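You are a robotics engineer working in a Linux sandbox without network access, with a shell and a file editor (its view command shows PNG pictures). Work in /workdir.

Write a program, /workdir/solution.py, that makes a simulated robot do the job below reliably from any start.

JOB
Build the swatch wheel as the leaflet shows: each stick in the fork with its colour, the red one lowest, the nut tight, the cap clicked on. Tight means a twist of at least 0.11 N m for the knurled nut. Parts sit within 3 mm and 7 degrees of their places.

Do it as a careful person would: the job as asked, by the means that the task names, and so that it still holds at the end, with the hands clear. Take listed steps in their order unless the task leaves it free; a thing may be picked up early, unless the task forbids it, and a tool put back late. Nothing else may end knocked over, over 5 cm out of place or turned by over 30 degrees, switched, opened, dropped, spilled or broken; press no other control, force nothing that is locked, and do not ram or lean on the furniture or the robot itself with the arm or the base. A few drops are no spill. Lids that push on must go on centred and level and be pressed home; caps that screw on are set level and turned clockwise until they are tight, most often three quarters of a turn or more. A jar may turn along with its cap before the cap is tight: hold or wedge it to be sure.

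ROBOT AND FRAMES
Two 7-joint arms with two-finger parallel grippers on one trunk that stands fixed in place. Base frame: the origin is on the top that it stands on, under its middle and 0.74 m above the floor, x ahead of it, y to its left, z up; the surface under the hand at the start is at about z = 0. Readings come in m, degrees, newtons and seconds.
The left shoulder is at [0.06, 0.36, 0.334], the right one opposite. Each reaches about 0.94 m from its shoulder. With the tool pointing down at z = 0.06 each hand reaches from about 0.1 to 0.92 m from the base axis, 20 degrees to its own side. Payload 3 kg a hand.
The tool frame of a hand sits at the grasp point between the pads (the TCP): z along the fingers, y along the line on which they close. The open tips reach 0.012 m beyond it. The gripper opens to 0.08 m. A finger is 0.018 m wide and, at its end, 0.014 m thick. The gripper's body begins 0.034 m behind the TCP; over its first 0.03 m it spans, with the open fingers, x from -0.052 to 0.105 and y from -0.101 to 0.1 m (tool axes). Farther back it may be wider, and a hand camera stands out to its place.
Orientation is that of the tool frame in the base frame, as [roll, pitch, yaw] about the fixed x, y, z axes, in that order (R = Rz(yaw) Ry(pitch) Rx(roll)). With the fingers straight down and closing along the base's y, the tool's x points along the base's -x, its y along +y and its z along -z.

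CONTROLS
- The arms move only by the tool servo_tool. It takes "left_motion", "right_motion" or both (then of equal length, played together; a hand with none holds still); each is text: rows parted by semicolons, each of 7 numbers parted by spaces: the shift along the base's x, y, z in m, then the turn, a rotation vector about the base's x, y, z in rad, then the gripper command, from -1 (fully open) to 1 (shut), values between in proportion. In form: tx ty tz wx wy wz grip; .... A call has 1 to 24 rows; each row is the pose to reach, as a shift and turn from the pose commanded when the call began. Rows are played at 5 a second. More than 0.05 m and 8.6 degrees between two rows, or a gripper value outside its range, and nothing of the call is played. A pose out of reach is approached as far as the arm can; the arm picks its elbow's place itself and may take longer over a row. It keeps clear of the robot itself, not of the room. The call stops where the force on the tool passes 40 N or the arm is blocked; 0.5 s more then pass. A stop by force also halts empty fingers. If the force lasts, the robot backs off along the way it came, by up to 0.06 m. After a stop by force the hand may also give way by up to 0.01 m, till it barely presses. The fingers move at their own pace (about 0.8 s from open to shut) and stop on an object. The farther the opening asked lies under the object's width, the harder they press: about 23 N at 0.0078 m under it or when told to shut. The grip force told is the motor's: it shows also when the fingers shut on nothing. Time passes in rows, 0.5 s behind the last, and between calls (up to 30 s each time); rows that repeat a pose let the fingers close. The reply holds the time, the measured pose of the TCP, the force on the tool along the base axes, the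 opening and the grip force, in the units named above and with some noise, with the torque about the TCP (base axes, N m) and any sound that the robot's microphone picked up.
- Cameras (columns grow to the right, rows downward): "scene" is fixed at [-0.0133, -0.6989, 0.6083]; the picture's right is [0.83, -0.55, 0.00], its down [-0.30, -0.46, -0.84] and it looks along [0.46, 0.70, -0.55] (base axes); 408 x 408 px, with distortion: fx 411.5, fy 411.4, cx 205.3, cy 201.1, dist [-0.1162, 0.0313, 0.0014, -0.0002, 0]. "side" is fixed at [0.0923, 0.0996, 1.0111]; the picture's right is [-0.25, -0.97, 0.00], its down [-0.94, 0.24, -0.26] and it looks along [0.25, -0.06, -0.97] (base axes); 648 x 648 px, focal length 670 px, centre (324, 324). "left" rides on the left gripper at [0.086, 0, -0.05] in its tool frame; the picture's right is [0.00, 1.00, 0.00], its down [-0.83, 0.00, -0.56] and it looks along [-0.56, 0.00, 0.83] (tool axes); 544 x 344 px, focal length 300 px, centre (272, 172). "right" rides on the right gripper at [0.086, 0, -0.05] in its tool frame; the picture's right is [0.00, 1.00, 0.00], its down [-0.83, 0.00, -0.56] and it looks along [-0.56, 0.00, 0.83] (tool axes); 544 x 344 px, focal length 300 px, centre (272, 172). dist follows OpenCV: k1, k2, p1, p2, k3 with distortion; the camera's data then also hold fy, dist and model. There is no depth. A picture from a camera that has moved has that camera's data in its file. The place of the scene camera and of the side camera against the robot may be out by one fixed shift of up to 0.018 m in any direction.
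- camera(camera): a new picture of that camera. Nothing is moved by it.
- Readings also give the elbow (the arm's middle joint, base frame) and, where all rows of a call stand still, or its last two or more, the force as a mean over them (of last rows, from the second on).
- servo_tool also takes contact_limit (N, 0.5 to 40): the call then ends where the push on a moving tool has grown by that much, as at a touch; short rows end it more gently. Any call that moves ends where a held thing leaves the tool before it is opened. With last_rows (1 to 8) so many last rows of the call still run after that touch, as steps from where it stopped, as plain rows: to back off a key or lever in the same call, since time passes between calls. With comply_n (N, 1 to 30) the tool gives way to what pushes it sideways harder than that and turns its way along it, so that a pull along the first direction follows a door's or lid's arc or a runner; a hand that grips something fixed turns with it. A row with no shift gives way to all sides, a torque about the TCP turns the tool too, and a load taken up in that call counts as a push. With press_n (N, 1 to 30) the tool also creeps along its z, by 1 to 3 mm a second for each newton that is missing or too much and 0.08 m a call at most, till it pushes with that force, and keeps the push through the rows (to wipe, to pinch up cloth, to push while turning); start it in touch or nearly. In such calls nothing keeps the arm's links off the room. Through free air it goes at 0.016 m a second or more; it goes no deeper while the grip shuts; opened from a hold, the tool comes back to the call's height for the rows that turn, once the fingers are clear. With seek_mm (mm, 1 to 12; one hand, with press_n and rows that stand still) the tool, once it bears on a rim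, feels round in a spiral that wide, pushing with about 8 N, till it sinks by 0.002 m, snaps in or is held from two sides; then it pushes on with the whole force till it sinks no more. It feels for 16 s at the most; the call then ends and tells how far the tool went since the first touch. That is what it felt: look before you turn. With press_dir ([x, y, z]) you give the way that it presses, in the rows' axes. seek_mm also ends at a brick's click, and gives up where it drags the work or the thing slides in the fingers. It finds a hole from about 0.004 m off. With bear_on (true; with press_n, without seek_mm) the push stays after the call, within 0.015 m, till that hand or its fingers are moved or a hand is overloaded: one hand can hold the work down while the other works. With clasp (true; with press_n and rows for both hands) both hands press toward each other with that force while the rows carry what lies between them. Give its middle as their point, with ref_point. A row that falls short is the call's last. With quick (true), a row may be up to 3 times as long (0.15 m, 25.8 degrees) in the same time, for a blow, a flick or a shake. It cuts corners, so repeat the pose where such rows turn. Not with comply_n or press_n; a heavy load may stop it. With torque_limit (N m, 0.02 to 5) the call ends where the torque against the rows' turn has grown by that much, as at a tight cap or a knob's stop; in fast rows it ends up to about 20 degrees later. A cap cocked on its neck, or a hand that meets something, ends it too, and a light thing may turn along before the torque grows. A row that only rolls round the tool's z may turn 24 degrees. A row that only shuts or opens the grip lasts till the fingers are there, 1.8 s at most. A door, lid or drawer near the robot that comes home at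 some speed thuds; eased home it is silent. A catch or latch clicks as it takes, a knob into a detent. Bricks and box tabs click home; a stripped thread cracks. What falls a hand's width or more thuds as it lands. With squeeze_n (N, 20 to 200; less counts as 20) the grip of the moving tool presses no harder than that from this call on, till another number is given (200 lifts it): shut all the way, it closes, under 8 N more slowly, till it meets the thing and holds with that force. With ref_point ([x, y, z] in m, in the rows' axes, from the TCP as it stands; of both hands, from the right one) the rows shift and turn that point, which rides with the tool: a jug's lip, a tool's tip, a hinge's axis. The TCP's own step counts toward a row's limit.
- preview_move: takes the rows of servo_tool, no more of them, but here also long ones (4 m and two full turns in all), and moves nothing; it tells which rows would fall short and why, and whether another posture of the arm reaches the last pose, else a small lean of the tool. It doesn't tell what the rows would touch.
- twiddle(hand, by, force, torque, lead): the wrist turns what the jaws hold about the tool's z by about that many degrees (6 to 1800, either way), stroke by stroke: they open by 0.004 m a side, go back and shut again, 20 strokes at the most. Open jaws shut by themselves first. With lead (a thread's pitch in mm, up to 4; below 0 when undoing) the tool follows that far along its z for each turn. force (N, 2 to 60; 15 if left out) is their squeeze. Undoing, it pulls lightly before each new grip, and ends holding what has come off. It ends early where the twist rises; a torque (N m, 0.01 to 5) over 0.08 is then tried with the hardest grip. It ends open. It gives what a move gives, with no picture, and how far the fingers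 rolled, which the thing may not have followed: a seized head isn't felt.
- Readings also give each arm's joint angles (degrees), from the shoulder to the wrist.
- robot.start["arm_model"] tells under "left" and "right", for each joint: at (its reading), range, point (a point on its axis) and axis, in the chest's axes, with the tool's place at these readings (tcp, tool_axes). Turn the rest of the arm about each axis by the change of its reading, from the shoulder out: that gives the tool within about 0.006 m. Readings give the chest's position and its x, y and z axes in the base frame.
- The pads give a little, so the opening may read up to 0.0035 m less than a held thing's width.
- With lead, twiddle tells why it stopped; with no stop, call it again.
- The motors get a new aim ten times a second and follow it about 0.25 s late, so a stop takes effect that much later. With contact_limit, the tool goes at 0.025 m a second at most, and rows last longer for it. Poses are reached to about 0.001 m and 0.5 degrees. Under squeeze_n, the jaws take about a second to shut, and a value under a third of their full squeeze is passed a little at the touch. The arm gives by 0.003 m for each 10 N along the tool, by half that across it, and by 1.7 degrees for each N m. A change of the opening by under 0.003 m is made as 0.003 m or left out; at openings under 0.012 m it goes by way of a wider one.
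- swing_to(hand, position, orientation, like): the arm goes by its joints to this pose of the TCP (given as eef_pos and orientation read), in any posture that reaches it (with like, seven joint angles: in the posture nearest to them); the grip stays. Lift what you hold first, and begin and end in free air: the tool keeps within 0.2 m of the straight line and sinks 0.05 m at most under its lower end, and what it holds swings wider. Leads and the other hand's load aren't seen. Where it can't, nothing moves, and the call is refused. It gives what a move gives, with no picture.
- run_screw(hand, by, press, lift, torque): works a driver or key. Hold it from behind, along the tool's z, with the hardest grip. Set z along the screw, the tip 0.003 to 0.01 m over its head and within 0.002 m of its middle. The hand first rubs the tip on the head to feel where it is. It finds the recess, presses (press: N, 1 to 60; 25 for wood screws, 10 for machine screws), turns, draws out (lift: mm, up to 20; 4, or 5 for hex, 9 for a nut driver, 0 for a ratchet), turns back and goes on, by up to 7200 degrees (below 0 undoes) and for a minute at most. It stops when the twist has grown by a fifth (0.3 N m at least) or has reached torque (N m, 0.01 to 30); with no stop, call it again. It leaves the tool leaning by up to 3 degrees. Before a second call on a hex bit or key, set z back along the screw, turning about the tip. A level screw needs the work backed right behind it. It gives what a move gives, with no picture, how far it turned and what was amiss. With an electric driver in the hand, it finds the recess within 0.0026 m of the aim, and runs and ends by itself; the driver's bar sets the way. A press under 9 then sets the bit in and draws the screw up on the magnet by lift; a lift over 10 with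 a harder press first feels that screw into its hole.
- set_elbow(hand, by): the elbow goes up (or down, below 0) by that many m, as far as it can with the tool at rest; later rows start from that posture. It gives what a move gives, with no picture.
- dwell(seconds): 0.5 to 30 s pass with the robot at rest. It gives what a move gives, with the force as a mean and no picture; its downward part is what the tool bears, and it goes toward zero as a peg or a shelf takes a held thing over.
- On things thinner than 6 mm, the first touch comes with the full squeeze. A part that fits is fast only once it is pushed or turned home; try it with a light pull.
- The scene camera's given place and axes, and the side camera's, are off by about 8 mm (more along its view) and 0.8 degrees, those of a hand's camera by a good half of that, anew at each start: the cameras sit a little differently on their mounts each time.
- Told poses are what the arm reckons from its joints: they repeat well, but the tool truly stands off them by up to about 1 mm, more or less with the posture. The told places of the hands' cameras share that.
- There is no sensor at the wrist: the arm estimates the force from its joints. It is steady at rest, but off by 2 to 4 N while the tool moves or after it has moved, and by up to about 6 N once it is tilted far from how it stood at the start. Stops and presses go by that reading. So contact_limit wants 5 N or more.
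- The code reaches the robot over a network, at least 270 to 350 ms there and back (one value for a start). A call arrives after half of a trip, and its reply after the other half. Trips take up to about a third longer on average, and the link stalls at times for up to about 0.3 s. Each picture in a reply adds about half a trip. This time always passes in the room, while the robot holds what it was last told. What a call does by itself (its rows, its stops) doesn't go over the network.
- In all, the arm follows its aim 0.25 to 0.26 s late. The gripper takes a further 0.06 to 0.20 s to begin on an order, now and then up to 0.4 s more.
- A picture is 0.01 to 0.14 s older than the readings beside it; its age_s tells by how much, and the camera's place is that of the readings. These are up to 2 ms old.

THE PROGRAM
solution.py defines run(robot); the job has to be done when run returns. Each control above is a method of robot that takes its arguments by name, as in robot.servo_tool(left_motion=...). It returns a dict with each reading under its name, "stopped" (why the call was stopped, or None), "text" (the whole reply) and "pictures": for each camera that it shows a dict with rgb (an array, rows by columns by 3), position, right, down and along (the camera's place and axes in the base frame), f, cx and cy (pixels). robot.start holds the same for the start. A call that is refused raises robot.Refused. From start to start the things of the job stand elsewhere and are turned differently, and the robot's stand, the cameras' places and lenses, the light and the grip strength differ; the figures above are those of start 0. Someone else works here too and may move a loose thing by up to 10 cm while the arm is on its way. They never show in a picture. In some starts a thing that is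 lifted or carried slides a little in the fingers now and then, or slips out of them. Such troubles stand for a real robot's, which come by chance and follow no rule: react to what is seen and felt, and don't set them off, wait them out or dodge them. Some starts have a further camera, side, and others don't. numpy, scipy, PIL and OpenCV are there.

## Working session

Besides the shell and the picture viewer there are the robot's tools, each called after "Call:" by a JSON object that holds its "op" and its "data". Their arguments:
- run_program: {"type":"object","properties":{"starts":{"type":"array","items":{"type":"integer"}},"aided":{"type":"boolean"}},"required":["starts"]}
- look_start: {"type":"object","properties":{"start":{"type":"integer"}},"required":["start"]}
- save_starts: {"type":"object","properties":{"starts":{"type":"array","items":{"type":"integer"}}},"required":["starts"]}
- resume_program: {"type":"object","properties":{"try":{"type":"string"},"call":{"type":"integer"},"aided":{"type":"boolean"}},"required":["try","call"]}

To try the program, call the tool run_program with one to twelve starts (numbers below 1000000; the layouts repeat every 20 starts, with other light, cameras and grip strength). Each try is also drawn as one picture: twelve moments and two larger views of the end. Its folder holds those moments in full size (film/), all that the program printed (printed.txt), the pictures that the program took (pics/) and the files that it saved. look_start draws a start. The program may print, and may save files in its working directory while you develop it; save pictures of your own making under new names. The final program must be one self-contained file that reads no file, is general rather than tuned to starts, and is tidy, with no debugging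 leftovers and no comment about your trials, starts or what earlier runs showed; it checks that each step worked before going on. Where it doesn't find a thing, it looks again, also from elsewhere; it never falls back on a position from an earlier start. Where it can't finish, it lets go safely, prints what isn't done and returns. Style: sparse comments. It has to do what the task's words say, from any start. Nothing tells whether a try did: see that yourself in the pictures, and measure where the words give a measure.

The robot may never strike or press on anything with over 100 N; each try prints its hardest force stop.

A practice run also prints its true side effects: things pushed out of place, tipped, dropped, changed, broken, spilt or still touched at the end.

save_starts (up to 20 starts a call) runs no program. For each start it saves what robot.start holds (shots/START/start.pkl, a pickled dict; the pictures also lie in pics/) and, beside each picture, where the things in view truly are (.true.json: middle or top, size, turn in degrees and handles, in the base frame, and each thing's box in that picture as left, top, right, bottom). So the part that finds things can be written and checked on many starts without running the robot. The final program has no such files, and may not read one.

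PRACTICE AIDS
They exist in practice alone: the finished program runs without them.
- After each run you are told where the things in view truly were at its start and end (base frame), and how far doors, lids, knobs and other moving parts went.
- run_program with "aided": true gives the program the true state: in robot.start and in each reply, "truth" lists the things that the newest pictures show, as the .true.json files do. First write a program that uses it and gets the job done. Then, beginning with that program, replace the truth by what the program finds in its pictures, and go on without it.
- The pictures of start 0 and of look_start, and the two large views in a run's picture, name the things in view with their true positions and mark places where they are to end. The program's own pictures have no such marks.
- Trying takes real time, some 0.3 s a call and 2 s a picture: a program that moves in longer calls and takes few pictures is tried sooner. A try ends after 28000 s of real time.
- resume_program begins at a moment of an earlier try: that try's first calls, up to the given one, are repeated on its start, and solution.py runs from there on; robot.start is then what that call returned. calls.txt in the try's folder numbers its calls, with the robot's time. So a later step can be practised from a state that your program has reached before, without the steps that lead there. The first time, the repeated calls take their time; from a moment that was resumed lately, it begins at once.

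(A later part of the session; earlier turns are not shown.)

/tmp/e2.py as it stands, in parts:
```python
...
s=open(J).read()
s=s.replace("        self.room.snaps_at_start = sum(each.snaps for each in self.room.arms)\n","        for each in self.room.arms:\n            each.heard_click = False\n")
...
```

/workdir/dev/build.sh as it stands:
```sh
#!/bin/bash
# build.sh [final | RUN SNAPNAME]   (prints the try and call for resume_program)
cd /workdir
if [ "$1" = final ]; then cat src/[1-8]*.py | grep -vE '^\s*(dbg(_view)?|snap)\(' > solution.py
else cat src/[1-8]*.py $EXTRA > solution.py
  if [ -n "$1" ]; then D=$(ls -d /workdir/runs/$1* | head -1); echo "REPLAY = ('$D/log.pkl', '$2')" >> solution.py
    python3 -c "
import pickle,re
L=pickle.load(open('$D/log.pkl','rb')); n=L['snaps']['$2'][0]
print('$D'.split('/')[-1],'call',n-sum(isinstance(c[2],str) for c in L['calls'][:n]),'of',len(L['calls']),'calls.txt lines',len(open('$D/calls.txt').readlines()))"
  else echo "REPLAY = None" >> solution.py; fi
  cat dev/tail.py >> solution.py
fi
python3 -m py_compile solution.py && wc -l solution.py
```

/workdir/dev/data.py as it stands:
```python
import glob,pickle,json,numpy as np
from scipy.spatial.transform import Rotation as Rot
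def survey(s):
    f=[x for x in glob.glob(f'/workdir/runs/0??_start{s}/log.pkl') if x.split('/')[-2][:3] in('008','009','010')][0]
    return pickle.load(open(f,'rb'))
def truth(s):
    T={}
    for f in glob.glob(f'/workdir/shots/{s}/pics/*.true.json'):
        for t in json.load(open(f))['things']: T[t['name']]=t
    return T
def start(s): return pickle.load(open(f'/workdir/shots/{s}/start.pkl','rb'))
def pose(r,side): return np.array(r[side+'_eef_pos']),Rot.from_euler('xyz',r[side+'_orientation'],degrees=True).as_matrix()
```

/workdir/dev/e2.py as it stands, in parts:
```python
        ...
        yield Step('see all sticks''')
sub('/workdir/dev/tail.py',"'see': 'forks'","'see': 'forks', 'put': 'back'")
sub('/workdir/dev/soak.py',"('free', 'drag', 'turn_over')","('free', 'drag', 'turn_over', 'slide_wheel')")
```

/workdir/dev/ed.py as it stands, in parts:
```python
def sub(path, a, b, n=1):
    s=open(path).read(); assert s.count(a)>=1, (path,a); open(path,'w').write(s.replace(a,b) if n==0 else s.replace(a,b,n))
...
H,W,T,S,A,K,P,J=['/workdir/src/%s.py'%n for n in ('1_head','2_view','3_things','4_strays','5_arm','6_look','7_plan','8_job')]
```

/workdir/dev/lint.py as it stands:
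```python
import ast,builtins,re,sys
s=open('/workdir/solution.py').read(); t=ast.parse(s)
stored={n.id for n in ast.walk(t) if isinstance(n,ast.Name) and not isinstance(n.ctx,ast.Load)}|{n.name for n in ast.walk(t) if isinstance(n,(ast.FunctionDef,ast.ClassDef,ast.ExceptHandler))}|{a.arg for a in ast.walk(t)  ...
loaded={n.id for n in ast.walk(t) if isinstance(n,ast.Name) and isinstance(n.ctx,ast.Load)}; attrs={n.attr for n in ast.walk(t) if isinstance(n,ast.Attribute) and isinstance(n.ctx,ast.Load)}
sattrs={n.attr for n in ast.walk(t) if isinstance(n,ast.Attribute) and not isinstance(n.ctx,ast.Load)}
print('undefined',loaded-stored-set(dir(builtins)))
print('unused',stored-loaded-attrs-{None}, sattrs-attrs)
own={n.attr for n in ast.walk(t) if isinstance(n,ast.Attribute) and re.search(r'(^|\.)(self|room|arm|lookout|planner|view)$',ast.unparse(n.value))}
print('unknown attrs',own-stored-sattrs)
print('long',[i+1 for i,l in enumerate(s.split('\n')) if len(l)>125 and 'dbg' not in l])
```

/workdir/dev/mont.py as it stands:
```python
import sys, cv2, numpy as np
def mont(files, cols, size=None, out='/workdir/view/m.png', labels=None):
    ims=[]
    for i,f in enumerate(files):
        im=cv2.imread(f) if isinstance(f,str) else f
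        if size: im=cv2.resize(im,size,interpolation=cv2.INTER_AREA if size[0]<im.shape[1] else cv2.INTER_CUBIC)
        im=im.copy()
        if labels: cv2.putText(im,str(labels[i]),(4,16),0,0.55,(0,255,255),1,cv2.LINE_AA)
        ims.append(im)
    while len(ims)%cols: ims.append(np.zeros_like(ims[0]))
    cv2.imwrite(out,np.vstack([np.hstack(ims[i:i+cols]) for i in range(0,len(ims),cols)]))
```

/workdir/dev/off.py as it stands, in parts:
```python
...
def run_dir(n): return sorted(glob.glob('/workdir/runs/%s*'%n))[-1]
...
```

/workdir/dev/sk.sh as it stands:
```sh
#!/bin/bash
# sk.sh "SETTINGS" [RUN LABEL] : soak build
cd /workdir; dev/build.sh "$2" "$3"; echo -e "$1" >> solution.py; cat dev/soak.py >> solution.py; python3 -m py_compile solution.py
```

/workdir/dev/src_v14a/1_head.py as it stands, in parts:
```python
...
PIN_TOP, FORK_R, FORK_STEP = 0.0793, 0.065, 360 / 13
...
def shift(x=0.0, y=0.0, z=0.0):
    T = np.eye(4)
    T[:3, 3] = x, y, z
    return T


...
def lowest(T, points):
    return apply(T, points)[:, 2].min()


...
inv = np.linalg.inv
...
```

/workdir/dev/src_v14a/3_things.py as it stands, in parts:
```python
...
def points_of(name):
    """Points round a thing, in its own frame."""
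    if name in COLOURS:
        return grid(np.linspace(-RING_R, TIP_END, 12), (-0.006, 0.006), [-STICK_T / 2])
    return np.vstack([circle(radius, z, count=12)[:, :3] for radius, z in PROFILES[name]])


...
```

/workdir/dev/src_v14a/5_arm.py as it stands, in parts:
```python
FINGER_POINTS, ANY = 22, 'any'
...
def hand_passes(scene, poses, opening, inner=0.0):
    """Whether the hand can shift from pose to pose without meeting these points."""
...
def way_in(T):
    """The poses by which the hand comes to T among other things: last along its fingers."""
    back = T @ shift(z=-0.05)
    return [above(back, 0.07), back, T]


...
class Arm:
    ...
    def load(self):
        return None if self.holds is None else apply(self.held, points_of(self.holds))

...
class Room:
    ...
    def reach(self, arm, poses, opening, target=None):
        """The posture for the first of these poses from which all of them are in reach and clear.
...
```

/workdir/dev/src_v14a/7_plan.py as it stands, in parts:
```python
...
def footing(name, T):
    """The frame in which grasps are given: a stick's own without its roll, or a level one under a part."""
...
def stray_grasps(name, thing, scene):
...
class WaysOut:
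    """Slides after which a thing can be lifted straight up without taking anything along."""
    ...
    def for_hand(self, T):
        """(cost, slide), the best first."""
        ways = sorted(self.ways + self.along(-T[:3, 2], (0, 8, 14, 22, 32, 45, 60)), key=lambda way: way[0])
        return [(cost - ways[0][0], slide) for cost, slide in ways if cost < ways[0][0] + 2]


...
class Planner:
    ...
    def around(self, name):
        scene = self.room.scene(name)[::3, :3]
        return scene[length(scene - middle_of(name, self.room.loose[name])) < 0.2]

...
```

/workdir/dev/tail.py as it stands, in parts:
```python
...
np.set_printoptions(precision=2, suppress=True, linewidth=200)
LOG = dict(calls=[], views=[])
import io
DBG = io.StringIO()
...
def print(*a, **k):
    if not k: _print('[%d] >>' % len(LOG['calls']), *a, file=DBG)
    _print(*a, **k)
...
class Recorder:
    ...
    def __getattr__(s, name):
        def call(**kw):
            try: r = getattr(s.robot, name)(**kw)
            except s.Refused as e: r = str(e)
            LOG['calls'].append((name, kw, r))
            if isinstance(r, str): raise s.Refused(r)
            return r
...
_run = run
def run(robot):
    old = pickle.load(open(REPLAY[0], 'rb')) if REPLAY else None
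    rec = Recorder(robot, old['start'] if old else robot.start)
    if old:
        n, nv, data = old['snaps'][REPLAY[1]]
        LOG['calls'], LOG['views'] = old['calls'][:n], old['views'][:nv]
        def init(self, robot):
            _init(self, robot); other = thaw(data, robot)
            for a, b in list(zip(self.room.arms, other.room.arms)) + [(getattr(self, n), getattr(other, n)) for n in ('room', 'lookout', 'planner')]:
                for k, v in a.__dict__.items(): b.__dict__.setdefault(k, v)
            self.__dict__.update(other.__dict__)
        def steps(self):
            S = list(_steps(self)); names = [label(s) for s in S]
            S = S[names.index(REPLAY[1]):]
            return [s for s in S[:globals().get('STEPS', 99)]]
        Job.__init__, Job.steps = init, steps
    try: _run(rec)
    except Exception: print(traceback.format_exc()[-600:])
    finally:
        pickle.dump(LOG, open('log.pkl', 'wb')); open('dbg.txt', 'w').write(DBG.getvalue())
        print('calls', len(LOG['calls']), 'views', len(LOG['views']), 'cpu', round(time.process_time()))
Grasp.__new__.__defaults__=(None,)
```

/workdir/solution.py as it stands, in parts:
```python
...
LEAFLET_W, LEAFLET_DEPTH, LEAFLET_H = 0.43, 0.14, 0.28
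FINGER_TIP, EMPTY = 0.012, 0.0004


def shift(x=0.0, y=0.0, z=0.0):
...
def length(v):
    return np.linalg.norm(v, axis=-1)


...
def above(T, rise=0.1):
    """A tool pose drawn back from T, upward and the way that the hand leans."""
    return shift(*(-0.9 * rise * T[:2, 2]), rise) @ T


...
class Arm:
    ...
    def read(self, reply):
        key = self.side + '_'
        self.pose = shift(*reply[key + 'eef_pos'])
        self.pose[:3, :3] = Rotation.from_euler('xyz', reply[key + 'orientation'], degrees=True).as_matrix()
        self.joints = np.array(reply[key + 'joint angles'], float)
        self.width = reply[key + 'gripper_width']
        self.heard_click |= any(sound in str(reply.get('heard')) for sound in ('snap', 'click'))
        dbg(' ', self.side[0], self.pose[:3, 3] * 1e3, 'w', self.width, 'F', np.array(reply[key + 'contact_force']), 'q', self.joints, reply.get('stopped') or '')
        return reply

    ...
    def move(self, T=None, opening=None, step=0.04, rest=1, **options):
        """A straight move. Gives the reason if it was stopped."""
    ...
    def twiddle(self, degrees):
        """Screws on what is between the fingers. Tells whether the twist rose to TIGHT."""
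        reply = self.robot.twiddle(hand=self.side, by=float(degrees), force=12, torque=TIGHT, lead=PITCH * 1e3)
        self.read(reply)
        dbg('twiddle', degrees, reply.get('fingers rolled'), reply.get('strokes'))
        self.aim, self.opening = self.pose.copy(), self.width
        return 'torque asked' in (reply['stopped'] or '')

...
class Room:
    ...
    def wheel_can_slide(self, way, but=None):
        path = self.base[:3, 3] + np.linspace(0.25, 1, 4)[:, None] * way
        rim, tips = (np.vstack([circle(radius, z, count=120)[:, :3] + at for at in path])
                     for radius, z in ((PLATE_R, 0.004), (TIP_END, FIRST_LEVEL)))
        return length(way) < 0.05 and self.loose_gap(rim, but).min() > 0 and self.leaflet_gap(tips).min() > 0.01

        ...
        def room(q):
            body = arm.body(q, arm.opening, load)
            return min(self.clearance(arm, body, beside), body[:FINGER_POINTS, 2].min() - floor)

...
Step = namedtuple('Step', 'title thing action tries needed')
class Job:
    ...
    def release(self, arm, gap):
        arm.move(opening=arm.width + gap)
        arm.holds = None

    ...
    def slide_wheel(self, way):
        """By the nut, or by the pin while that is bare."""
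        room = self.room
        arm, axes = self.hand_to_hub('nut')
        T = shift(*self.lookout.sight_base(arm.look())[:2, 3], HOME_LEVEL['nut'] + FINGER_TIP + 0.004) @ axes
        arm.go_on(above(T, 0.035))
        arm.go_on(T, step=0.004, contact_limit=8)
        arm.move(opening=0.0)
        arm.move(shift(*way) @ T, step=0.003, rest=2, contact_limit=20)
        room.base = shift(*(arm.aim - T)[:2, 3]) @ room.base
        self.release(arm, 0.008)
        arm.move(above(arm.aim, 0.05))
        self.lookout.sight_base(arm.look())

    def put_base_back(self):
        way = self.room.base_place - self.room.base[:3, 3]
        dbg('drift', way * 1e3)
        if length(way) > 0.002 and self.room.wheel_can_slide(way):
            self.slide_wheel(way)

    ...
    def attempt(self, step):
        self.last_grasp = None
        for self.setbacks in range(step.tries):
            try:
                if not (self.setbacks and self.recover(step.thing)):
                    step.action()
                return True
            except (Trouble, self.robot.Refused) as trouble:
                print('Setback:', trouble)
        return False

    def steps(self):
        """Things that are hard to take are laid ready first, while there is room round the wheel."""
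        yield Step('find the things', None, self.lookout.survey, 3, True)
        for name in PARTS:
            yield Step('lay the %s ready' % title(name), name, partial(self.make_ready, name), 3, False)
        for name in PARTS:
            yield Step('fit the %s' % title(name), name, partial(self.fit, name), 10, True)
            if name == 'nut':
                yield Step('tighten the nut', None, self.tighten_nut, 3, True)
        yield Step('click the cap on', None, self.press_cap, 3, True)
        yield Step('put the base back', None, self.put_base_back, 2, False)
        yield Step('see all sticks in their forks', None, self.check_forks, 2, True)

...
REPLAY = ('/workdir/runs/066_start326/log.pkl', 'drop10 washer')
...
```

```bash
cd /workdir; grep -E 'STEP|>>|TRUTH|PLAN|REACH' runs/070_start326/dbg.txt | sed -E 's/  +/ /g' | cut -c1-150 | head -70
```

```text
[1647] TRUTH [r41 k12.5 z25 t120]
[1647] >> Setback the washer cannot be reached
[1677] TRUTH [r41 k12.5 z25 t120]
[1677] >> Setback: the black stick has to go on again
[1677] ==== STEP forks
[1681] ==== STEP drop10 washer
[1681] >> Setback the washer cannot be reached
[1710] TRUTH [r40 k12.5 z25 t120]
[1710] >> Setback the washer cannot be reached
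[1752] TRUTH [r41 k12.5 z25 t120]
[1752] >> Setback: the black stick has to go on again
[1752] ==== STEP forks
[1756] ==== STEP drop10 washer
[1756] >> Setback the washer cannot be reached
[1785] TRUTH [r41 k12.5 z25 t120]
[1785] >> Setback the washer cannot be reached
[1815] TRUTH [r41 k12.5 z25 t120]
[1815] >> Setback: the black stick has to go on again
[1815] ==== STEP forks
[1819] ==== STEP drop10 washer
[1819] >> Setback the washer cannot be reached
[1848] TRUTH [r41 k12.5 z25 t120]
[1848] >> Setback the washer cannot be reached
[1999] TRUTH [r41 k12.5 z25 t120 err3]
[1999] >> Setback: the black stick has to go on again
[1999] ==== STEP forks
[2003] ==== STEP drop10 washer
[2003] >> Setback the washer cannot be reached
[2056] TRUTH [r41 k12.5 z25 t120]
[2056] >> Setback the washer cannot be reached
[2086] TRUTH [r41 k12.5 z25 t120]
[2086] >> Setback: the black stick has to go on again
[2086] ==== STEP forks
[2090] ==== STEP drop10 washer
[2090] >> Setback the washer cannot be reached
[2318] TRUTH [r41 k12.5 z25 t120]
[2318] >> Setback the washer cannot be reached
[2546] TRUTH [r41 k12.4 z25 t120 err6]
[2546] >> Setback: the black stick has to go on again
[2546] ==== STEP forks
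[2550] ==== STEP drop10 washer
[2550] >> Setback the washer cannot be reached
[2766] TRUTH [r41 k12.5 z25 t120 err168]
[2766] REACH washer right 1.44 lean 12 w 0.0076 0.0176 [-3.91 0.83 4.2 ] False [0. 0. 0.]
[2777] >> Setback the fingers missed the washer
[2989] TRUTH [r41 k12.4 z25 t120 err134]
[2989] REACH washer right 1.01 lean -12 w 0.0076 0.0176 [-16.63 3.53 4.2 ] False [-0. 0. 0.]
[2997] >> Setback the right hand did not get through: stopped in row 14 (right hand): the force on the tool changed by as much as was asked; the comma
[3206] TRUTH [r41 k12.5 z25 t121 err148]
[3206] REACH washer right 1.61 lean 0 w 0.0076 0.0176 [-17. -0. 4.2] False [0. 0. 0.]
[3214] >> Setback the right hand did not get through: stopped in row 14 (right hand): the force on the tool changed by as much as was asked; the comma
[3425] TRUTH [r41 k12.5 z25 t121 err145]
[3425] REACH washer left 1.7 lean 12 w 0.0076 0.0176 [-11.74 -2.49 4.2 ] False [0. 0. 0.]
[3436] >> Setback the left hand did not get through: stopped in row 11 (left hand): the force on the tool changed by as much as was asked; the command
[3654] TRUTH [r41 k12.5 z25 t121 err146]
[3654] REACH washer right 2.14 lean 25 w 0.0076 0.0176 [-9.97 4.65 4.2 ] False [-0. 0. -0.]
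[3662] >> Setback the right hand did not get through: stopped in row 13 (right hand): the force on the tool changed by as much as was asked; the comma
[3872] TRUTH [r41 k12.5 z25 t121 err145]
[3872] REACH washer left 2.86 lean 25 w 0.0076 0.0176 [-1.93 5.32 4.2 ] False [0. 0. 0.]
[3886] >> Setback the fingers missed the washer
[4104] TRUTH [r41 k12.5 z25 t121 err145]
[4104] REACH washer right 3.48 lean 12 w 0.0076 0.0176 [-15.17 10.38 4.2 ] False [-0. 0. 0.]
[4112] >> Setback the right hand did not get through: stopped in row 15 (right hand): the force on the tool changed by as much as was asked; the comma
[4323] TRUTH [r41 k12.5 z25 t121 err145]
[4323] REACH washer right 3.67 lean 0 w 0.0076 0.0176 [-4. 4. 4.2] False [ 0. -0. 0.]
[4331] >> Setback the right hand did not get through: stopped in row 9 (right hand): the force on the tool changed by as much as was asked; the comman
[4337] REACH washer left 2.33 lean 0 w 0.026 0.036 [ 0. 0. 11.] False [-0. 0. 0.]
[4350] >> Setback the fingers missed the washer
[4350] ==== STEP end
[4352] >> Not done: fit the washer, fit the nut, tighten the nut, fit the cap, click the cap on, see all sticks in their forks.
```

```bash
cd /workdir; cat dev/ed.py; python3 - <<'E'
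import pickle
print(pickle.load(open('/workdir/shots/0/start.pkl','rb')).keys())
E
for d in runs/067_*; do tail -1 $d/calls.txt | cut -c1-60; done; uptime; ps aux --sort=-%cpu | head -5 | cut -c1-150; ls -la runs/070_start326 | head
```

```text
def sub(path, a, b, n=1):
    s=open(path).read(); assert s.count(a)>=1, (path,a); open(path,'w').write(s.replace(a,b) if n==0 else s.replace(a,b,n))
def between(path, a, b, new):
    s=open(path).read(); i=s.index(a); j=s.index(b,i) if b else len(s); open(path,'w').write(s[:i]+new+s[j:])
H,W,T,S,A,K,P,J=['/workdir/src/%s.py'%n for n in ('1_head','2_view','3_things','4_strays','5_arm','6_look','7_plan','8_job')]
dict_keys(['stopped', 'text', 'time', 'left_eef_pos', 'left_orientation', 'left_contact_force', 'left_ft_torque', 'left_gripper_width', 'left_gripper_force', 'left_joint angles', 'left_elbow', 'right_eef_pos', 'right_orientation', 'right_contact_force', 'right_ft_torque', 'right_gripper_width', 'right_gripper_force', 'right_joint angles', 'right_elbow', 'chest position', 'chest axes', 'pictures', 'arm_model'])
600 1220.4 s swing_to
657 1406.7 s swing_to
603 1253.9 s swing_to
620 1302.2 s swing_to
610 1302.6 s swing_to
650 1345.6 s swing_to
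674 1429.4 s swing_to
663 1393.5 s swing_to
643 1345.4 s swing_to
648 1442.1 s swing_to
 15:08:00 up  7:30,  0 users,  load average: 0.01, 0.17, 0.27
USER       PID %CPU %MEM    VSZ   RSS TTY      STAT START   TIME COMMAND
root         1  0.4  0.3  65700 13380 ?        S<Ll 07:37   1:57 /process_api --firecracker-init --addr 0.0.0.0:2024 --max-ws-buffer-size 32768 --bloc
root      4082  0.2  0.0      0     0 ?        I    11:08   0:38 [kdamond.0]
root        51  0.0  0.0      0     0 ?        S    07:37   0:21 [kswapd0]
total 587596
drwxr-xr-x   4 agent agent      4096 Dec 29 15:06 .
drwxr-xr-x 207 agent agent     12288 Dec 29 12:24 ..
-rw-r--r--   1 agent agent    100620 Jan  1  1970 calls.txt
-rw-r--r--   1 agent agent    276930 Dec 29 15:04 dbg.txt
drwxr-xr-x   2 agent agent      4096 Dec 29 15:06 film
-rw-r--r--   1 agent agent   1156720 Jan  1  1970 film.png
-rw-r--r--   1 agent agent 599935765 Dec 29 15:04 log.pkl
drwxr-xr-x   2 agent agent     49152 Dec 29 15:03 pics
-rw-r--r--   1 agent agent       712 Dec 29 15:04 printed.txt
```

```bash
cd /workdir; rm runs/070_start326/log.pkl; python3 - <<'E'
import sys; sys.path.insert(0,'dev')
from ed import *
sub(H,"FINGER_TIP, EMPTY = 0.012, 0.0004\n","FINGER_TIP, EMPTY = 0.012, 0.0004\nPATIENCE = 9000  # s, after which nothing is tried again\n")
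sub(A,"        self.width = reply[key + 'gripper_width']\n","        self.width, self.clock = reply[key + 'gripper_width'], reply['time']\n")
sub(J,"""                print('Setback:', trouble)
        return False
""","""                print('Setback:', trouble)
                if self.room.last.clock > PATIENCE:
                    break
        return False
""")
t='dev/tail.py'
sub(t,"""        def call(**kw):
""","""        def call(**kw):
            if time.time() - T0 > globals().get('WALL', 2400): raise TimeoutError('wall')
""")
sub(t,"LOG = dict(calls=[], views=[])\n","LOG = dict(calls=[], views=[]); T0 = time.time()\n")
sub(t,"""            S = S[names.index(REPLAY[1]):]
            return [s for s in S[:globals().get('STEPS', 99)]]
        Job.__init__, Job.steps = init, steps
""","""            skip.append(names.index(REPLAY[1]))
            return S[:skip[0] + globals().get('STEPS', 99)]
        skip, inner = [], Job.attempt
        def skipping(self, step):
            skip[0] -= 1
            return skip[0] >= 0 or inner(self, step)
        Job.__init__, Job.steps, Job.attempt = init, steps, skipping
""")
sub(t,"'cpu', round(time.process_time()))","'cpu', round(time.process_time()), 'wall', round(time.time() - T0))")
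E
dev/sk.sh "AGAIN=0; TRIES=10; MOST=0; WALL=1500" 066_start326 "drop10 washer"; grep -n "SOAK.update" -B6 solution.py
```

```text
066_start326 call 1610 of 1800 calls.txt lines 1800
2594 solution.py
2706-    return False
2707-Job.attempt = attempt
2708-if REPLAY and REPLAY[1].startswith('drop'):
2709-    _label = label
2710-    def label(step):
2711-        return REPLAY[1] if step.title.startswith('fit') and step.thing == REPLAY[1].split()[1] else _label(step)
2712:    SOAK.update(resume=True, first='collar', n=int(REPLAY[1].split()[0][4:]))
```

```bash
cd /workdir; python3 - <<'E'
import sys; sys.path.insert(0,'dev')
from ed import *
sub('dev/tail.py',"if time.time() - T0 > globals().get('WALL', 2400):","if time.time() - T0 > globals().get('WALL', 2400) or len(LOG['calls']) > globals().get('CALLS', 2500):")
E
dev/sk.sh "AGAIN=0; TRIES=10; MOST=0; WALL=1800; CALLS=2250" 066_start326 "drop10 washer"
```

```text
066_start326 call 1610 of 1800 calls.txt lines 1800
2594 solution.py
```

Call:
{"op": "resume_program", "data": {"try": "066_start326", "call": 1610, "aided": true}}

```text
start 326: the program ran to its end; ended at 3549 s after 0 calls; force stops 0; side effects: none; picture: runs/071_start326/film.png
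truly, at the start (base frame, m): hub collar middle [0.249, 0.167, 0.006], turned -23.0 degrees; red display stick middle [0.379, 0.124, 0.018], turned -3.0 degrees; orange display stick middle [0.434, -0.329, 0.018], turned -7.0 degrees; yellow display stick middle [0.384, 0.22, 0.018], turned -3.0 degrees; green display stick middle [0.375, 0.06, 0.018], turned -3.0 degrees; teal display stick middle [0.426, -0.392, 0.018], turned -7.0 degrees; blue display stick middle [0.381, 0.156, 0.018], turned -3.0 degrees; purple display stick middle [0.438, -0.297, 0.018], turned -7.0 degrees; pink display stick middle [0.418, -0.456, 0.018], turned -7.0 degrees; white display stick middle [0.377, 0.092, 0.018], turned -3.0 degrees; beige display stick middle [0.43, -0.36, 0.018], turned -7.0 degrees; brown display stick middle [0.382, 0.188, 0.018], turned -3.0 degrees; grey display stick middle [0.373, 0.028, 0.018], turned -3.0 degrees; black display stick middle [0.422, -0.424, 0.018], turned -7.0 degrees; hub washer middle [0.482, 0.081, 0.004], turned 11.0 degrees; knurled nut middle [0.51, -0.184, 0.006], turned 100.0 degrees
truly, at the end (base frame, m): hub collar middle [0.37, -0.15, 0.018], turned -155.0 degrees; red display stick middle [0.314, -0.15, 0.026], turned -180.0 degrees; orange display stick middle [0.321, -0.124, 0.028], turned 153.0 degrees; yellow display stick middle [0.339, -0.104, 0.031], turned 125.0 degrees; green display stick middle [0.363, -0.095, 0.033], turned 97.0 degrees; teal display stick middle [0.39, -0.098, 0.035], turned 69.0 degrees; blue display stick middle [0.412, -0.113, 0.037], turned 41.0 degrees; purple display stick middle [0.424, -0.137, 0.039], turned 14.0 degrees; pink display stick middle [0.424, -0.163, 0.041], turned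 -13.0 degrees; white display stick middle [0.412, -0.186, 0.043], turned -41.0 degrees; beige display stick middle [0.39, -0.202, 0.045], turned -69.0 degrees; brown display stick middle [0.363, -0.205, 0.047], turned -97.0 degrees; grey display stick middle [0.338, -0.196, 0.049], turned -125.0 degrees; black display stick middle [0.321, -0.176, 0.051], turned -152.0 degrees; hub washer middle [0.33, -0.161, 0.025], turned -51.0 degrees; knurled nut middle [0.209, -0.031, 0.006], turned 158.0 degrees
.move(rest=3)
    ~~~~~~~~^^^^^^^^
  File "solution.py", line 1019, in move
    stopped = self.read(self.robot.servo_tool(**{self.side + '_motion': motion}, **options))['stopped']
                        ~~~~~~~~~~~~~~~~~~~~~^^^^^^^^^^^^^^^^^^^^^^^^^^^^^^^^^^^^^^^^^^^^^^
  File "solution.py", line 2538, in call
    if time.time() - T0 > globals().get('WALL', 2400) or len(LOG['calls']) > globals().get('CALLS', 2500): raise TimeoutError('wall')
                                                                                                           ^^^^^^^^^^^^^^^^^^^^^^^^^^
TimeoutError: wall

calls 1610 views 364 cpu 3 wall 2283
```

```bash
cd /workdir; python3 - <<'E'
import sys; sys.path.insert(0,'dev')
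from ed import *
sub('dev/tail.py',"def run(robot):\n","def run(robot):\n    global T0; T0 = time.time()\n")
E
rm -f runs/071_start326/log.pkl; dev/sk.sh "AGAIN=0; TRIES=10; MOST=0; WALL=1800; CALLS=2250" 066_start326 "drop10 washer"
```

```text
066_start326 call 1610 of 1800 calls.txt lines 1800
2595 solution.py
```

Call:
{"op": "resume_program", "data": {"try": "066_start326", "call": 1610, "aided": true}}

```text
start 326: the program ran to its end; ended at 5170 s after 615 calls; force stops 0; side effects: none; picture: runs/072_start326/film.png
truly, at the start (base frame, m): hub collar middle [0.249, 0.167, 0.006], turned -23.0 degrees; red display stick middle [0.379, 0.124, 0.018], turned -3.0 degrees; orange display stick middle [0.434, -0.329, 0.018], turned -7.0 degrees; yellow display stick middle [0.384, 0.22, 0.018], turned -3.0 degrees; green display stick middle [0.375, 0.06, 0.018], turned -3.0 degrees; teal display stick middle [0.426, -0.392, 0.018], turned -7.0 degrees; blue display stick middle [0.381, 0.156, 0.018], turned -3.0 degrees; purple display stick middle [0.438, -0.297, 0.018], turned -7.0 degrees; pink display stick middle [0.418, -0.456, 0.018], turned -7.0 degrees; white display stick middle [0.377, 0.092, 0.018], turned -3.0 degrees; beige display stick middle [0.43, -0.36, 0.018], turned -7.0 degrees; brown display stick middle [0.382, 0.188, 0.018], turned -3.0 degrees; grey display stick middle [0.373, 0.028, 0.018], turned -3.0 degrees; black display stick middle [0.422, -0.424, 0.018], turned -7.0 degrees; hub washer middle [0.482, 0.081, 0.004], turned 11.0 degrees; knurled nut middle [0.51, -0.184, 0.006], turned 100.0 degrees
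truly, at the end (base frame, m): hub collar middle [0.37, -0.149, 0.018], turned -155.0 degrees; red display stick middle [0.314, -0.149, 0.026], turned -180.0 degrees; orange display stick middle [0.321, -0.124, 0.028], turned 153.0 degrees; yellow display stick middle [0.339, -0.103, 0.031], turned 125.0 degrees; green display stick middle [0.364, -0.094, 0.033], turned 97.0 degrees; teal display stick middle [0.39, -0.098, 0.035], turned 69.0 degrees; blue display stick middle [0.412, -0.113, 0.037], turned 41.0 degrees; purple display stick middle [0.424, -0.136, 0.039], turned 14.0 degrees; pink display stick middle [0.424, -0.163, 0.041], turned -14.0 degrees; white display stick middle [0.239, 0.15, 0.002], turned 45.0 degrees; brown display stick middle [0.211, -0.088, 0.002], turned -136.0 degrees; black display stick middle [0.21, 0.061, 0.002], turned 0.0 degrees; hub washer middle [0.33, -0.16, 0.025], turned -51.0 degrees; knurled nut middle [0.209, -0.031, 0.006], turned 158.0 degrees; post cap middle [0.285, 0.011, 0.01], turned 74.0 degrees; swatch wheel base middle [0.37, -0.149, 0.04], turned -90.0 degrees
Setback: the black stick has to go on again
Setback: the grey stick has to go on again
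Setback: the brown stick has to go on again
Setback: the beige stick has to go on again
Setback: the white stick has to go on again
Setback: the pink stick has to go on again
^^^^^^^^^^^^^^^^^^^^^^^^^^^^^^^^^^
  File "solution.py", line 1019, in move
    stopped = self.read(self.robot.servo_tool(**{self.side + '_motion': motion}, **options))['stopped']
                        ~~~~~~~~~~~~~~~~~~~~~^^^^^^^^^^^^^^^^^^^^^^^^^^^^^^^^^^^^^^^^^^^^^^
  File "solution.py", line 2538, in call
    if time.time() - T0 > globals().get('WALL', 2400) or len(LOG['calls']) > globals().get('CALLS', 2500): raise TimeoutError('wall')
                                                                                                           ^^^^^^^^^^^^^^^^^^^^^^^^^^
TimeoutError: wall

calls 2225 views 492 cpu 840 wall 1802
```

```bash
cd /workdir; grep -E 'STEP|>>|TRUTH|PLAN|REACH|spot washer' runs/072_start326/dbg.txt | sed -E 's/  +/ /g' | cut -c1-150 | head -70; ls -la runs/072_start326; tail -5 solution.py
```

```text
[1647] spot washer [39.97 12.11 26.83] [-1. 0.07 -0.02] [ 0.06 0.73 -0.68] 204.2174 0.6458
[1647] TRUTH [r41 k12.5 z25 t120]
[1647] >> Setback the washer cannot be reached
[1677] spot washer [40.02 14.18 27.02] [-0.93 -0.18 -0.31] [ 0. 0.86 -0.52] 214.8725 0.964
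[1677] TRUTH [r41 k12.5 z25 t120]
[1677] >> Setback: the black stick has to go on again
[1677] ==== STEP black
[1703] TRUTH [r55 k12.0 z51 t0]
[1703] REACH black left 2.92 lean 0 w 0.0111 0.0211 [79. -0.07 4. ] False [0. 0. 0.]
[1743] TRUTH [r265 k1.9 z2 t0]
[1743] PLAN black left 2.1 lean 0 [100. 0. 12.] True [ 57.01 -3.43 -0. 163.93 0.01 19.51 56.87] [ 57.11 -3.57 -0. 163.94 0.01 19.63 57.11]
[1787] spot washer [40.05 14.11 27.25] [-0.68 0.37 0.63] [-0. 0.86 -0.52] 375.1063 0.9737
[1787] TRUTH [r41 k12.5 z25 t121]
[1787] >> Setback: the grey stick has to go on again
[1787] ==== STEP grey
[1817] TRUTH [r55 k11.0 z49 t0]
[1817] REACH grey left 3.06 lean 12 w 0.0144 0.0244 [93.17 -0.05 3.91] False [0.9 3.35 2. ]
[1854] TRUTH [r306 k4.2 z2 t0]
[1878] spot washer [40.31 13.89 27.11] [-0.41 0.47 0.78] [-0. 0.85 -0.52] 400.0279 0.9812
[1878] TRUTH [r41 k12.5 z25 t121]
[1878] >> Setback: the brown stick has to go on again
[1878] ==== STEP brown
[1908] TRUTH [r55 k10.0 z47 t0]
[1908] REACH brown right 3.21 lean 12 w 0.0144 0.0244 [103.17 0.12 3.91] False [ 0. 0. -0.]
[1957] TRUTH [r327 k2.4 z2 t0]
[1957] PLAN brown right 2.21 lean 0 [-0. 0. 12.] True [ 68.16 25.87 -0. 118.17 -0. 35.95 -156.74] [ 58.5 -2.8 0. 162.92 0. 19.87 -166.5 ]
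[2007] spot washer [40.42 14.55 27.77] [ 0.29 -0.49 -0.82] [-0.02 0.85 -0.52] 393.5312 0.8745
[2007] TRUTH [r41 k12.5 z25 t121]
[2007] >> Setback: the beige stick has to go on again
[2007] ==== STEP beige
[2034] TRUTH [r55 k9.0 z45 t0]
[2034] REACH beige left 2.9 lean 0 w 0.0144 0.0244 [94. -0. 4.] False [-0. 0. 0.]
[2077] TRUTH [r387 k4.0 z2 t0]
[2101] spot washer [40.13 13.84 27.29] [-0.81 0.3 0.49] [-0. 0.85 -0.53] 403.4556 0.9776
[2101] TRUTH [r41 k12.5 z25 t121]
[2101] >> Setback: the white stick has to go on again
[2101] ==== STEP white
[2128] TRUTH [r55 k8.0 z43 t0]
[2128] REACH white right 2.37 lean 0 w 0.0144 0.0244 [94. -0.13 4. ] False [ 0. 0. -0.]
[2175] TRUTH [r327 k2.4 z2 t0]
[2208] spot washer [40.39 7.52 23.46] [-0.69 0.37 0.62] [ 0.01 -0.85 0.52] 398.7326 0.7798
[2208] TRUTH [r41 k12.5 z25 t121]
[2208] >> Setback: the pink stick has to go on again
[2208] ==== STEP pink
[2225] TRUTH [r56 k7.0 z41 t0]
[2225] >> ^^^^^^^^^^^^^^^^^^^^^^^^^^^^^^^^^^
total 283164
drwxr-xr-x   4 agent agent      4096 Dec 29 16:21 .
drwxr-xr-x 209 agent agent     12288 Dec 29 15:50 ..
-rw-r--r--   1 agent agent     50775 Jan  1  1970 calls.txt
-rw-r--r--   1 agent agent     63514 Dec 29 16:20 dbg.txt
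drwxr-xr-x   2 agent agent      4096 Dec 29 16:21 film
-rw-r--r--   1 agent agent   1016034 Jan  1  1970 film.png
-rw-r--r--   1 agent agent 288642177 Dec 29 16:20 log.pkl
drwxr-xr-x   2 agent agent     12288 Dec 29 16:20 pics
-rw-r--r--   1 agent agent       902 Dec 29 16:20 printed.txt
-rw-r--r--   1 agent agent    138479 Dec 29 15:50 solution.py
    if SOAK.get('fake') and (SOAK['fake'] == 2 or 'washer' in room.on_pin) and 'nut' not in room.on_pin:
        SOAK['fake'] = 2 if room.stack > 11 else False
        if SOAK['fake']: return ['grey']
    return out
Lookout.sticks_out = sticks_out
```

View /workdir/runs/072_start326/film.png

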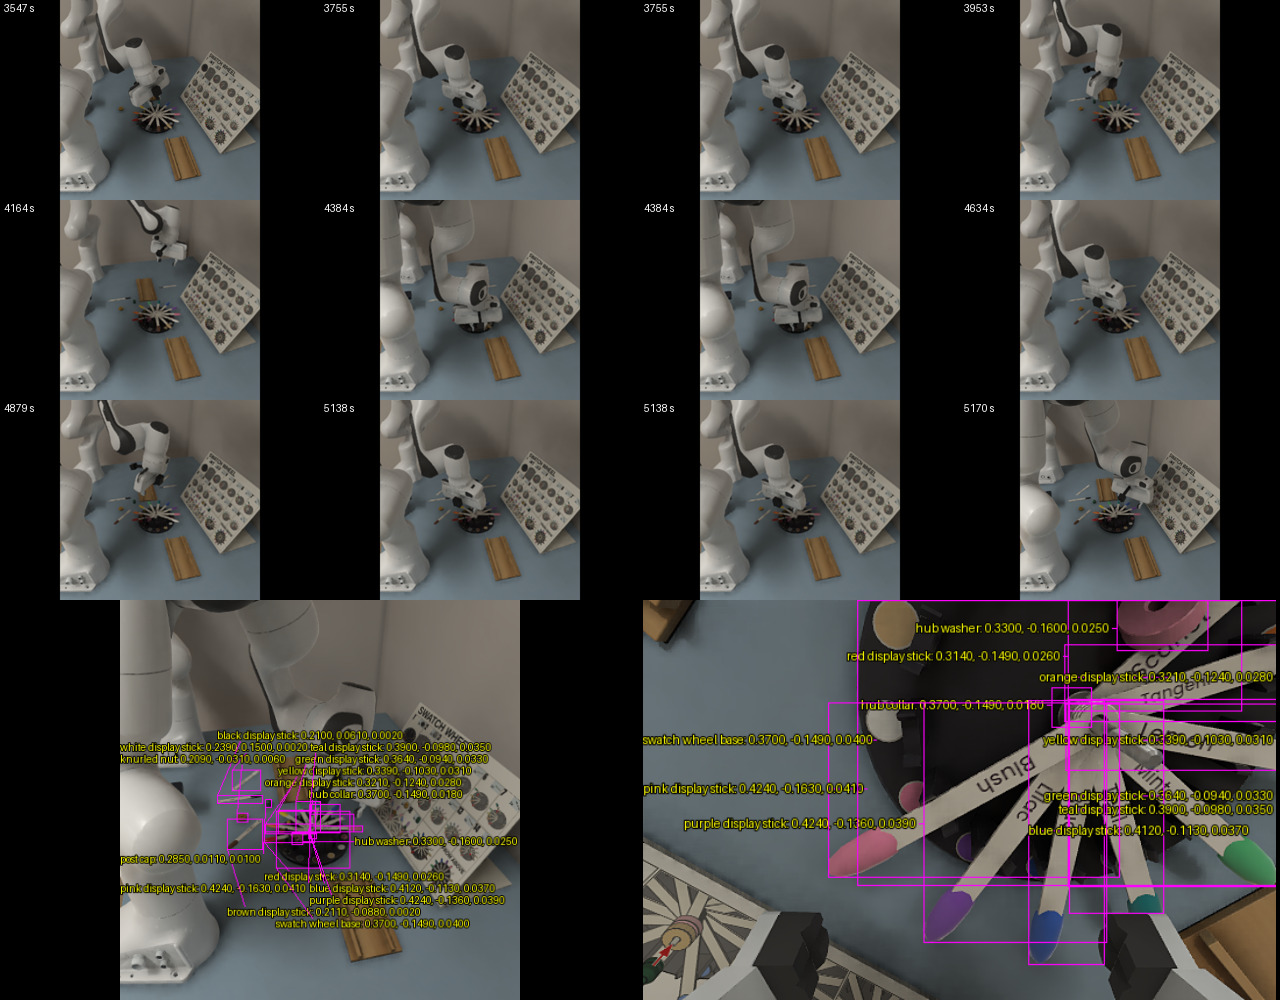

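```bash
cd /workdir; cat dev/off.py | head -50; cat dev/sr.py | head -40
```

```text
import sys,glob,pickle,time,types; sys.path.insert(0,'/workdir/dev')
import numpy as np, cv2
dbg=dbg_view=lambda *a,**k:None
for f in sorted(glob.glob('/workdir/src/[1-8]*.py')): exec(compile(open(f).read(),f,'exec'))
from data import survey,truth,start
from mont import mont
np.set_printoptions(precision=2,suppress=True,linewidth=170)
def told_pose(r,side):
    T=shift(*r[side+'_eef_pos']); T[:3,:3]=Rotation.from_euler('xyz',r[side+'_orientation'],degrees=True).as_matrix(); return T
def told_cam(p):
    T=shift(*p['position']); T[:3,:3]=Rotation.from_matrix(np.c_[p['right'],p['down'],p['along']]).as_matrix(); return T
def old_views(log):
    arms={}; out=[]
    for l in log:
        side=l['side']; pic=l['pic'] if 'pic' in l else l['pictures'][side]; T=told_pose(l['arm'],side)
        if side not in arms:
            m=np.median(pic['rgb'].reshape(-1,3),0)/TABLE_TINT
            arms[side]=types.SimpleNamespace(mount=inv(T)@told_cam(pic),gains=(m.mean()/m).astype('float32'),finger_margin=50,side=side)
        a=arms[side]; a.pose=T; a.width=l['arm'][side+'_gripper_width']; out.append(View(pic,a))
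    return out
def draw(view,items,k=1,crop=None,rot=True):
    im=cv2.resize((255*(np.clip(view.image(),0,255)/255)**.8).astype('uint8')[:,:,::-1],None,fx=k,fy=k,interpolation=cv2.INTER_CUBIC)
    for P,col in items:
        for u,v in (view.project(P)+.5)*k-.5:
            if 0<=u<im.shape[1]-1 and 0<=v<im.shape[0]-1: im[int(round(v)),int(round(u))]=col
    if crop is not None:
        u,v=((view.project(np.array(crop[0]))+.5)*k).astype(int); im=cv2.getRectSubPix(im,crop[1],(float(u),float(v)))
    return cv2.rotate(im,cv2.ROTATE_180) if rot else im
def run_dir(n): return sorted(glob.glob('/workdir/runs/%s*'%n))[-1]
def load(n):
    L=pickle.load(open(run_dir(n)+'/log.pkl','rb')); V=[]
    last={v['side']:v for v in L['views']}
    for v in L['views']:
        a=types.SimpleNamespace(side=v['side'],pose=v['tool'],width=v['width'],mount=last[v['side']]['mount'],gains=last[v['side']]['gains'],finger_margin=6)
        w=View(L['calls'][v['call']][2]['pictures'][v['side']],a); w.tag=v['tag']; w.call=v['call']; V.append(w)
    return L,V
def pts(T,o): return apply(T,o[:,:3])
def show(V,idx,cols=3,k=1,out='/workdir/view/a.png'):
    mont([draw(V[i],[]) for i in idx],cols,None if cols<=3 else (1632//cols,1032//cols),out,['%d %s'%(i,V[i].tag) for i in idx])
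def recal(L,V,B=None,upto=None,verbose=False):
    B=L['base'] if B is None else B
    for side in ('left','right'):
        W=[v for v in V if v.arm.side==side]; seen=[]
        for v in W:
            if upto is not None and v.call>upto: continue
            b,sh=fit_base(v,B,loose=True)
            if sh>.75 and v.colours(pts(b,base_outline(v,b,())))[1].mean()>.55: seen.append((v.tool,inv(v.camera)@b))
        told=W[0].arm.mount
        def misses(x):
            rows=[x[:3]/.01,x[3:6]/.015,x[8:9]/.0002]
from off import *
def searches(run):
    L,V=load(run); out=[]
    for s in L['searches']:
        d=types.SimpleNamespace(**s); d.V=V[d.views[0]:d.views[1]]; d.id='%s/%d'%(run[-3:],d.n); d.L=L; d.run=run; out.append(d)
    return out
def room_of(d):
    r=object.__new__(Room); r.__dict__.update(base=d.base,stack=d.stack,leaflet=d.leaflet,racks=d.racks,loose=dict(d.loose),on_pin=d.on_pin,astray=set(),arms=[]); return r
```

```bash
cd /workdir/dev; cat > w1.py <<'E'
from off import *
import io
L=pickle.load(open(run_dir('072')+'/log.pkl','rb'))
pickle.dump({k:L['snaps'][k] for k in ('black','grey','brown','pink')}, open('w1.pkl','wb'))
E
python3 w1.py; cat > w2.py <<'E'
from off import *
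import io
def thaw(data):
    class U(pickle.Unpickler):
        def persistent_load(s,p): return None if p=='robot' else globals()[p]
    return U(io.BytesIO(data)).load()
S=pickle.load(open('w1.pkl','rb'))
if __name__=='__main__':
  for k in ('grey','pink'):
    job=thaw(S[k][2]); room=job.room; room.stack+=1; pl=job.planner
    thing=room.loose['washer']; scene=pl.around('washer'); t=time.time()
    G=sorted(stray_grasps('washer',thing,scene),key=lambda g:g.cost)
    print(k,room.stack,'grasps',len(G),round(time.time()-t,1),(inv(room.base)@thing)[:3,3]*1e3,(inv(room.base)@thing)[:3,2])
    ways=WaysOut('washer',thing,scene); print([(round(c,2),(s*1e3).round().tolist()) for c,s in ways.ways[:6]])
    fr=footing('washer',thing); rise=PIN_TOP+0.015-lowest(thing,points_of('washer'))
    for g in G[:25]:
        T=fr@g.pose
        W=ways.for_hand(T)
        print(round(g.cost,2),g.lean,round(g.width*1e3,1),T[:3,2],[bool(room.reach(a,way_in(T),g.opening,ANY)) for a in room.arms],hand_passes(scene,way_in(T)[:2],g.opening),len(W),
          sum(hand_passes(scene,[T,shift(*s)@T,shift(*s[:2],rise)@T],g.width,g.width) for c,s in W))
E
OMP_NUM_THREADS=1 timeout 500 python3 w2.py
```

```text
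grey 12 grasps 0 10.3 [40.05 14.11 27.25] [ 0.01 -0.86 -0.52]
[(np.float64(0.08), [-0.0, -3.0, 2.0]), (np.float64(0.08), [-1.0, -3.0, 2.0]), (np.float64(0.08), [1.0, -3.0, 2.0]), (np.float64(0.08), [-0.0, -4.0, 0.0]), (np.float64(0.08), [-0.0, -4.0, 1.0]), (np.float64(0.08), [2.0, -2.0, 2.0])]
pink 8 grasps 0 11.4 [40.39  7.52 23.46] [-0.02  0.85  0.52]
[(np.float64(0.08), [3.0, -3.0, 0.0]), (np.float64(0.08), [3.0, -3.0, 1.0]), (np.float64(0.08), [2.0, -2.0, 2.0]), (np.float64(0.08), [2.0, -3.0, 2.0]), (np.float64(0.08), [2.0, -3.0, 0.0]), (np.float64(0.08), [2.0, -3.0, 1.0])]
```

```bash
cd /workdir/dev; rm -f ../runs/072_start326/log.pkl; cat > w3.py <<'E'
import pickle
L=pickle.load(open('/workdir/runs/069_start328/log.pkl','rb'))
last=None
for i,c in enumerate(L['calls']):
    if i>1600 and not isinstance(c[2],str) and c[0]=='camera':
        T={t['name']:t for t in c[2].get('truth') or []}
        n=T.get('knurled nut'); r=T.get('red display stick')
        if n and r:
            row=({k:v for k,v in n.items() if k in('centre','turn','yaw','turned')},{k:v for k,v in r.items() if k in('turn','yaw','turned')})
            if row!=last: print(i,row)
            last=row
print(n)
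for i in (1750,1751,1752,1753,1883,1884,1885,1886):
    r=L['calls'][i-1][2]; s='left' if i<1800 else 'right'
    print(i,r[s+'_orientation'],r[s+'_ft_torque'])
E
python3 w3.py
```

```text
1603 ({'centre': [0.21, 0.034, 0.006], 'yaw': 114.0}, {'yaw': -180.0})
1618 ({'centre': [0.371, -0.051, 0.116], 'yaw': 112.0}, {'yaw': -180.0})
1620 ({'centre': [0.37, -0.051, 0.09], 'yaw': 112.0}, {'yaw': -180.0})
1627 ({'centre': [0.37, -0.05, 0.07], 'yaw': 112.0}, {'yaw': -180.0})
1634 ({'centre': [0.37, -0.05, 0.07], 'yaw': -28.0}, {'yaw': -180.0})
1638 ({'centre': [0.37, -0.05, 0.069], 'yaw': -162.0}, {'yaw': -180.0})
1642 ({'centre': [0.37, -0.05, 0.069], 'yaw': 63.0}, {'yaw': -180.0})
1646 ({'centre': [0.37, -0.05, 0.069], 'yaw': -72.0}, {'yaw': -180.0})
1650 ({'centre': [0.37, -0.05, 0.069], 'yaw': 153.0}, {'yaw': -180.0})
1654 ({'centre': [0.37, -0.05, 0.068], 'yaw': 18.0}, {'yaw': -180.0})
1658 ({'centre': [0.37, -0.05, 0.068], 'yaw': -117.0}, {'yaw': -180.0})
1662 ({'centre': [0.37, -0.05, 0.068], 'yaw': 108.0}, {'yaw': -180.0})
1666 ({'centre': [0.37, -0.05, 0.067], 'yaw': -27.0}, {'yaw': -180.0})
1670 ({'centre': [0.37, -0.05, 0.067], 'yaw': -163.0}, {'yaw': -180.0})
1674 ({'centre': [0.37, -0.05, 0.067], 'yaw': 63.0}, {'yaw': -180.0})
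1678 ({'centre': [0.37, -0.05, 0.066], 'yaw': -72.0}, {'yaw': -180.0})
1682 ({'centre': [0.37, -0.049, 0.066], 'yaw': 153.0}, {'yaw': -180.0})
1686 ({'centre': [0.37, -0.049, 0.066], 'yaw': 18.0}, {'yaw': -180.0})
1690 ({'centre': [0.37, -0.049, 0.066], 'yaw': -117.0}, {'yaw': -180.0})
1694 ({'centre': [0.37, -0.05, 0.065], 'yaw': 114.0}, {'yaw': -180.0})
1698 ({'centre': [0.37, -0.049, 0.065], 'yaw': 112.0}, {'yaw': -180.0})
1754 ({'centre': [0.399, -0.027, 0.065], 'yaw': 112.0}, {'yaw': -180.0})
1887 ({'centre': [0.371, -0.048, 0.065], 'yaw': 112.0}, {'yaw': -180.0})
{'name': 'knurled nut', 'centre': [0.371, -0.048, 0.065], 'size': [0.026, 0.026, 0.012], 'yaw': 112.0, 'tilt': 0, 'foot_top_z': [0.059, 0.071]}
1750 [179.9, -0.2, -179.9] [0.22, 0.04, 0.07]
1751 [179.9, -0.2, -179.9] [0.21, 0.08, 0.03]
1752 [180.0, -0.3, 179.9] [0.11, -0.12, -0.08]
1753 [180.0, -0.2, 180.0] [0.14, -0.11, -0.09]
1883 [179.9, 0.0, -89.9] [0.09, 0.02, 0.08]
1884 [179.9, 0.0, -89.9] [0.08, 0.02, 0.03]
1885 [180.0, 0.2, -89.8] [-0.03, 0.34, -0.03]
1886 [180.0, 0.2, -89.8] [-0.06, 0.35, -0.03]
```

```bash
cd /workdir; python3 - <<'E'
import sys; sys.path.insert(0,'dev')
from ed import *
sub(J,'''        """By the nut, or by the pin while that is bare."""
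''','''        """By the pin while that is bare, or by the nut, which then gets one more twist."""
''')
sub(J,"""        self.release(arm, 0.008)
        arm.move(above(arm.aim, 0.05))
""","""        self.release(arm, 0.008)
        if 'nut' in room.on_pin:
            arm.twiddle(50)
        arm.move(above(arm.aim, 0.05))
""")
sub(J,"    def put_base_back(self):\n","    def put_base_back(self, tolerance):\n")
sub(J,"length(way) > 0.002 and self.room.wheel_can_slide(way)","length(way) > tolerance and self.room.wheel_can_slide(way)")
sub(J,"""                yield Step('tighten the nut', None, self.tighten_nut, 3, True)
""","""                yield Step('tighten the nut', None, self.tighten_nut, 3, True)
                yield Step('put the base back', None, partial(self.put_base_back, 0.002), 2, False)
""")
sub(J,"""        yield Step('put the base back', None, self.put_base_back, 2, False)
""","""        yield Step('put the base back', None, partial(self.put_base_back, 0.004), 2, False)
""")
E
dev/build.sh final; python3 dev/lint.py; cp solution.py dev/final_v14.py; rm -rf dev/src_v14b; cp -r src dev/src_v14b; grep -nE 'dbg|snap\(|pickle|open\(|truth' solution.py
```

```text
2483 solution.py
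undefined set()
unused {'_', '__init__'} set()
unknown attrs set()
long []
```

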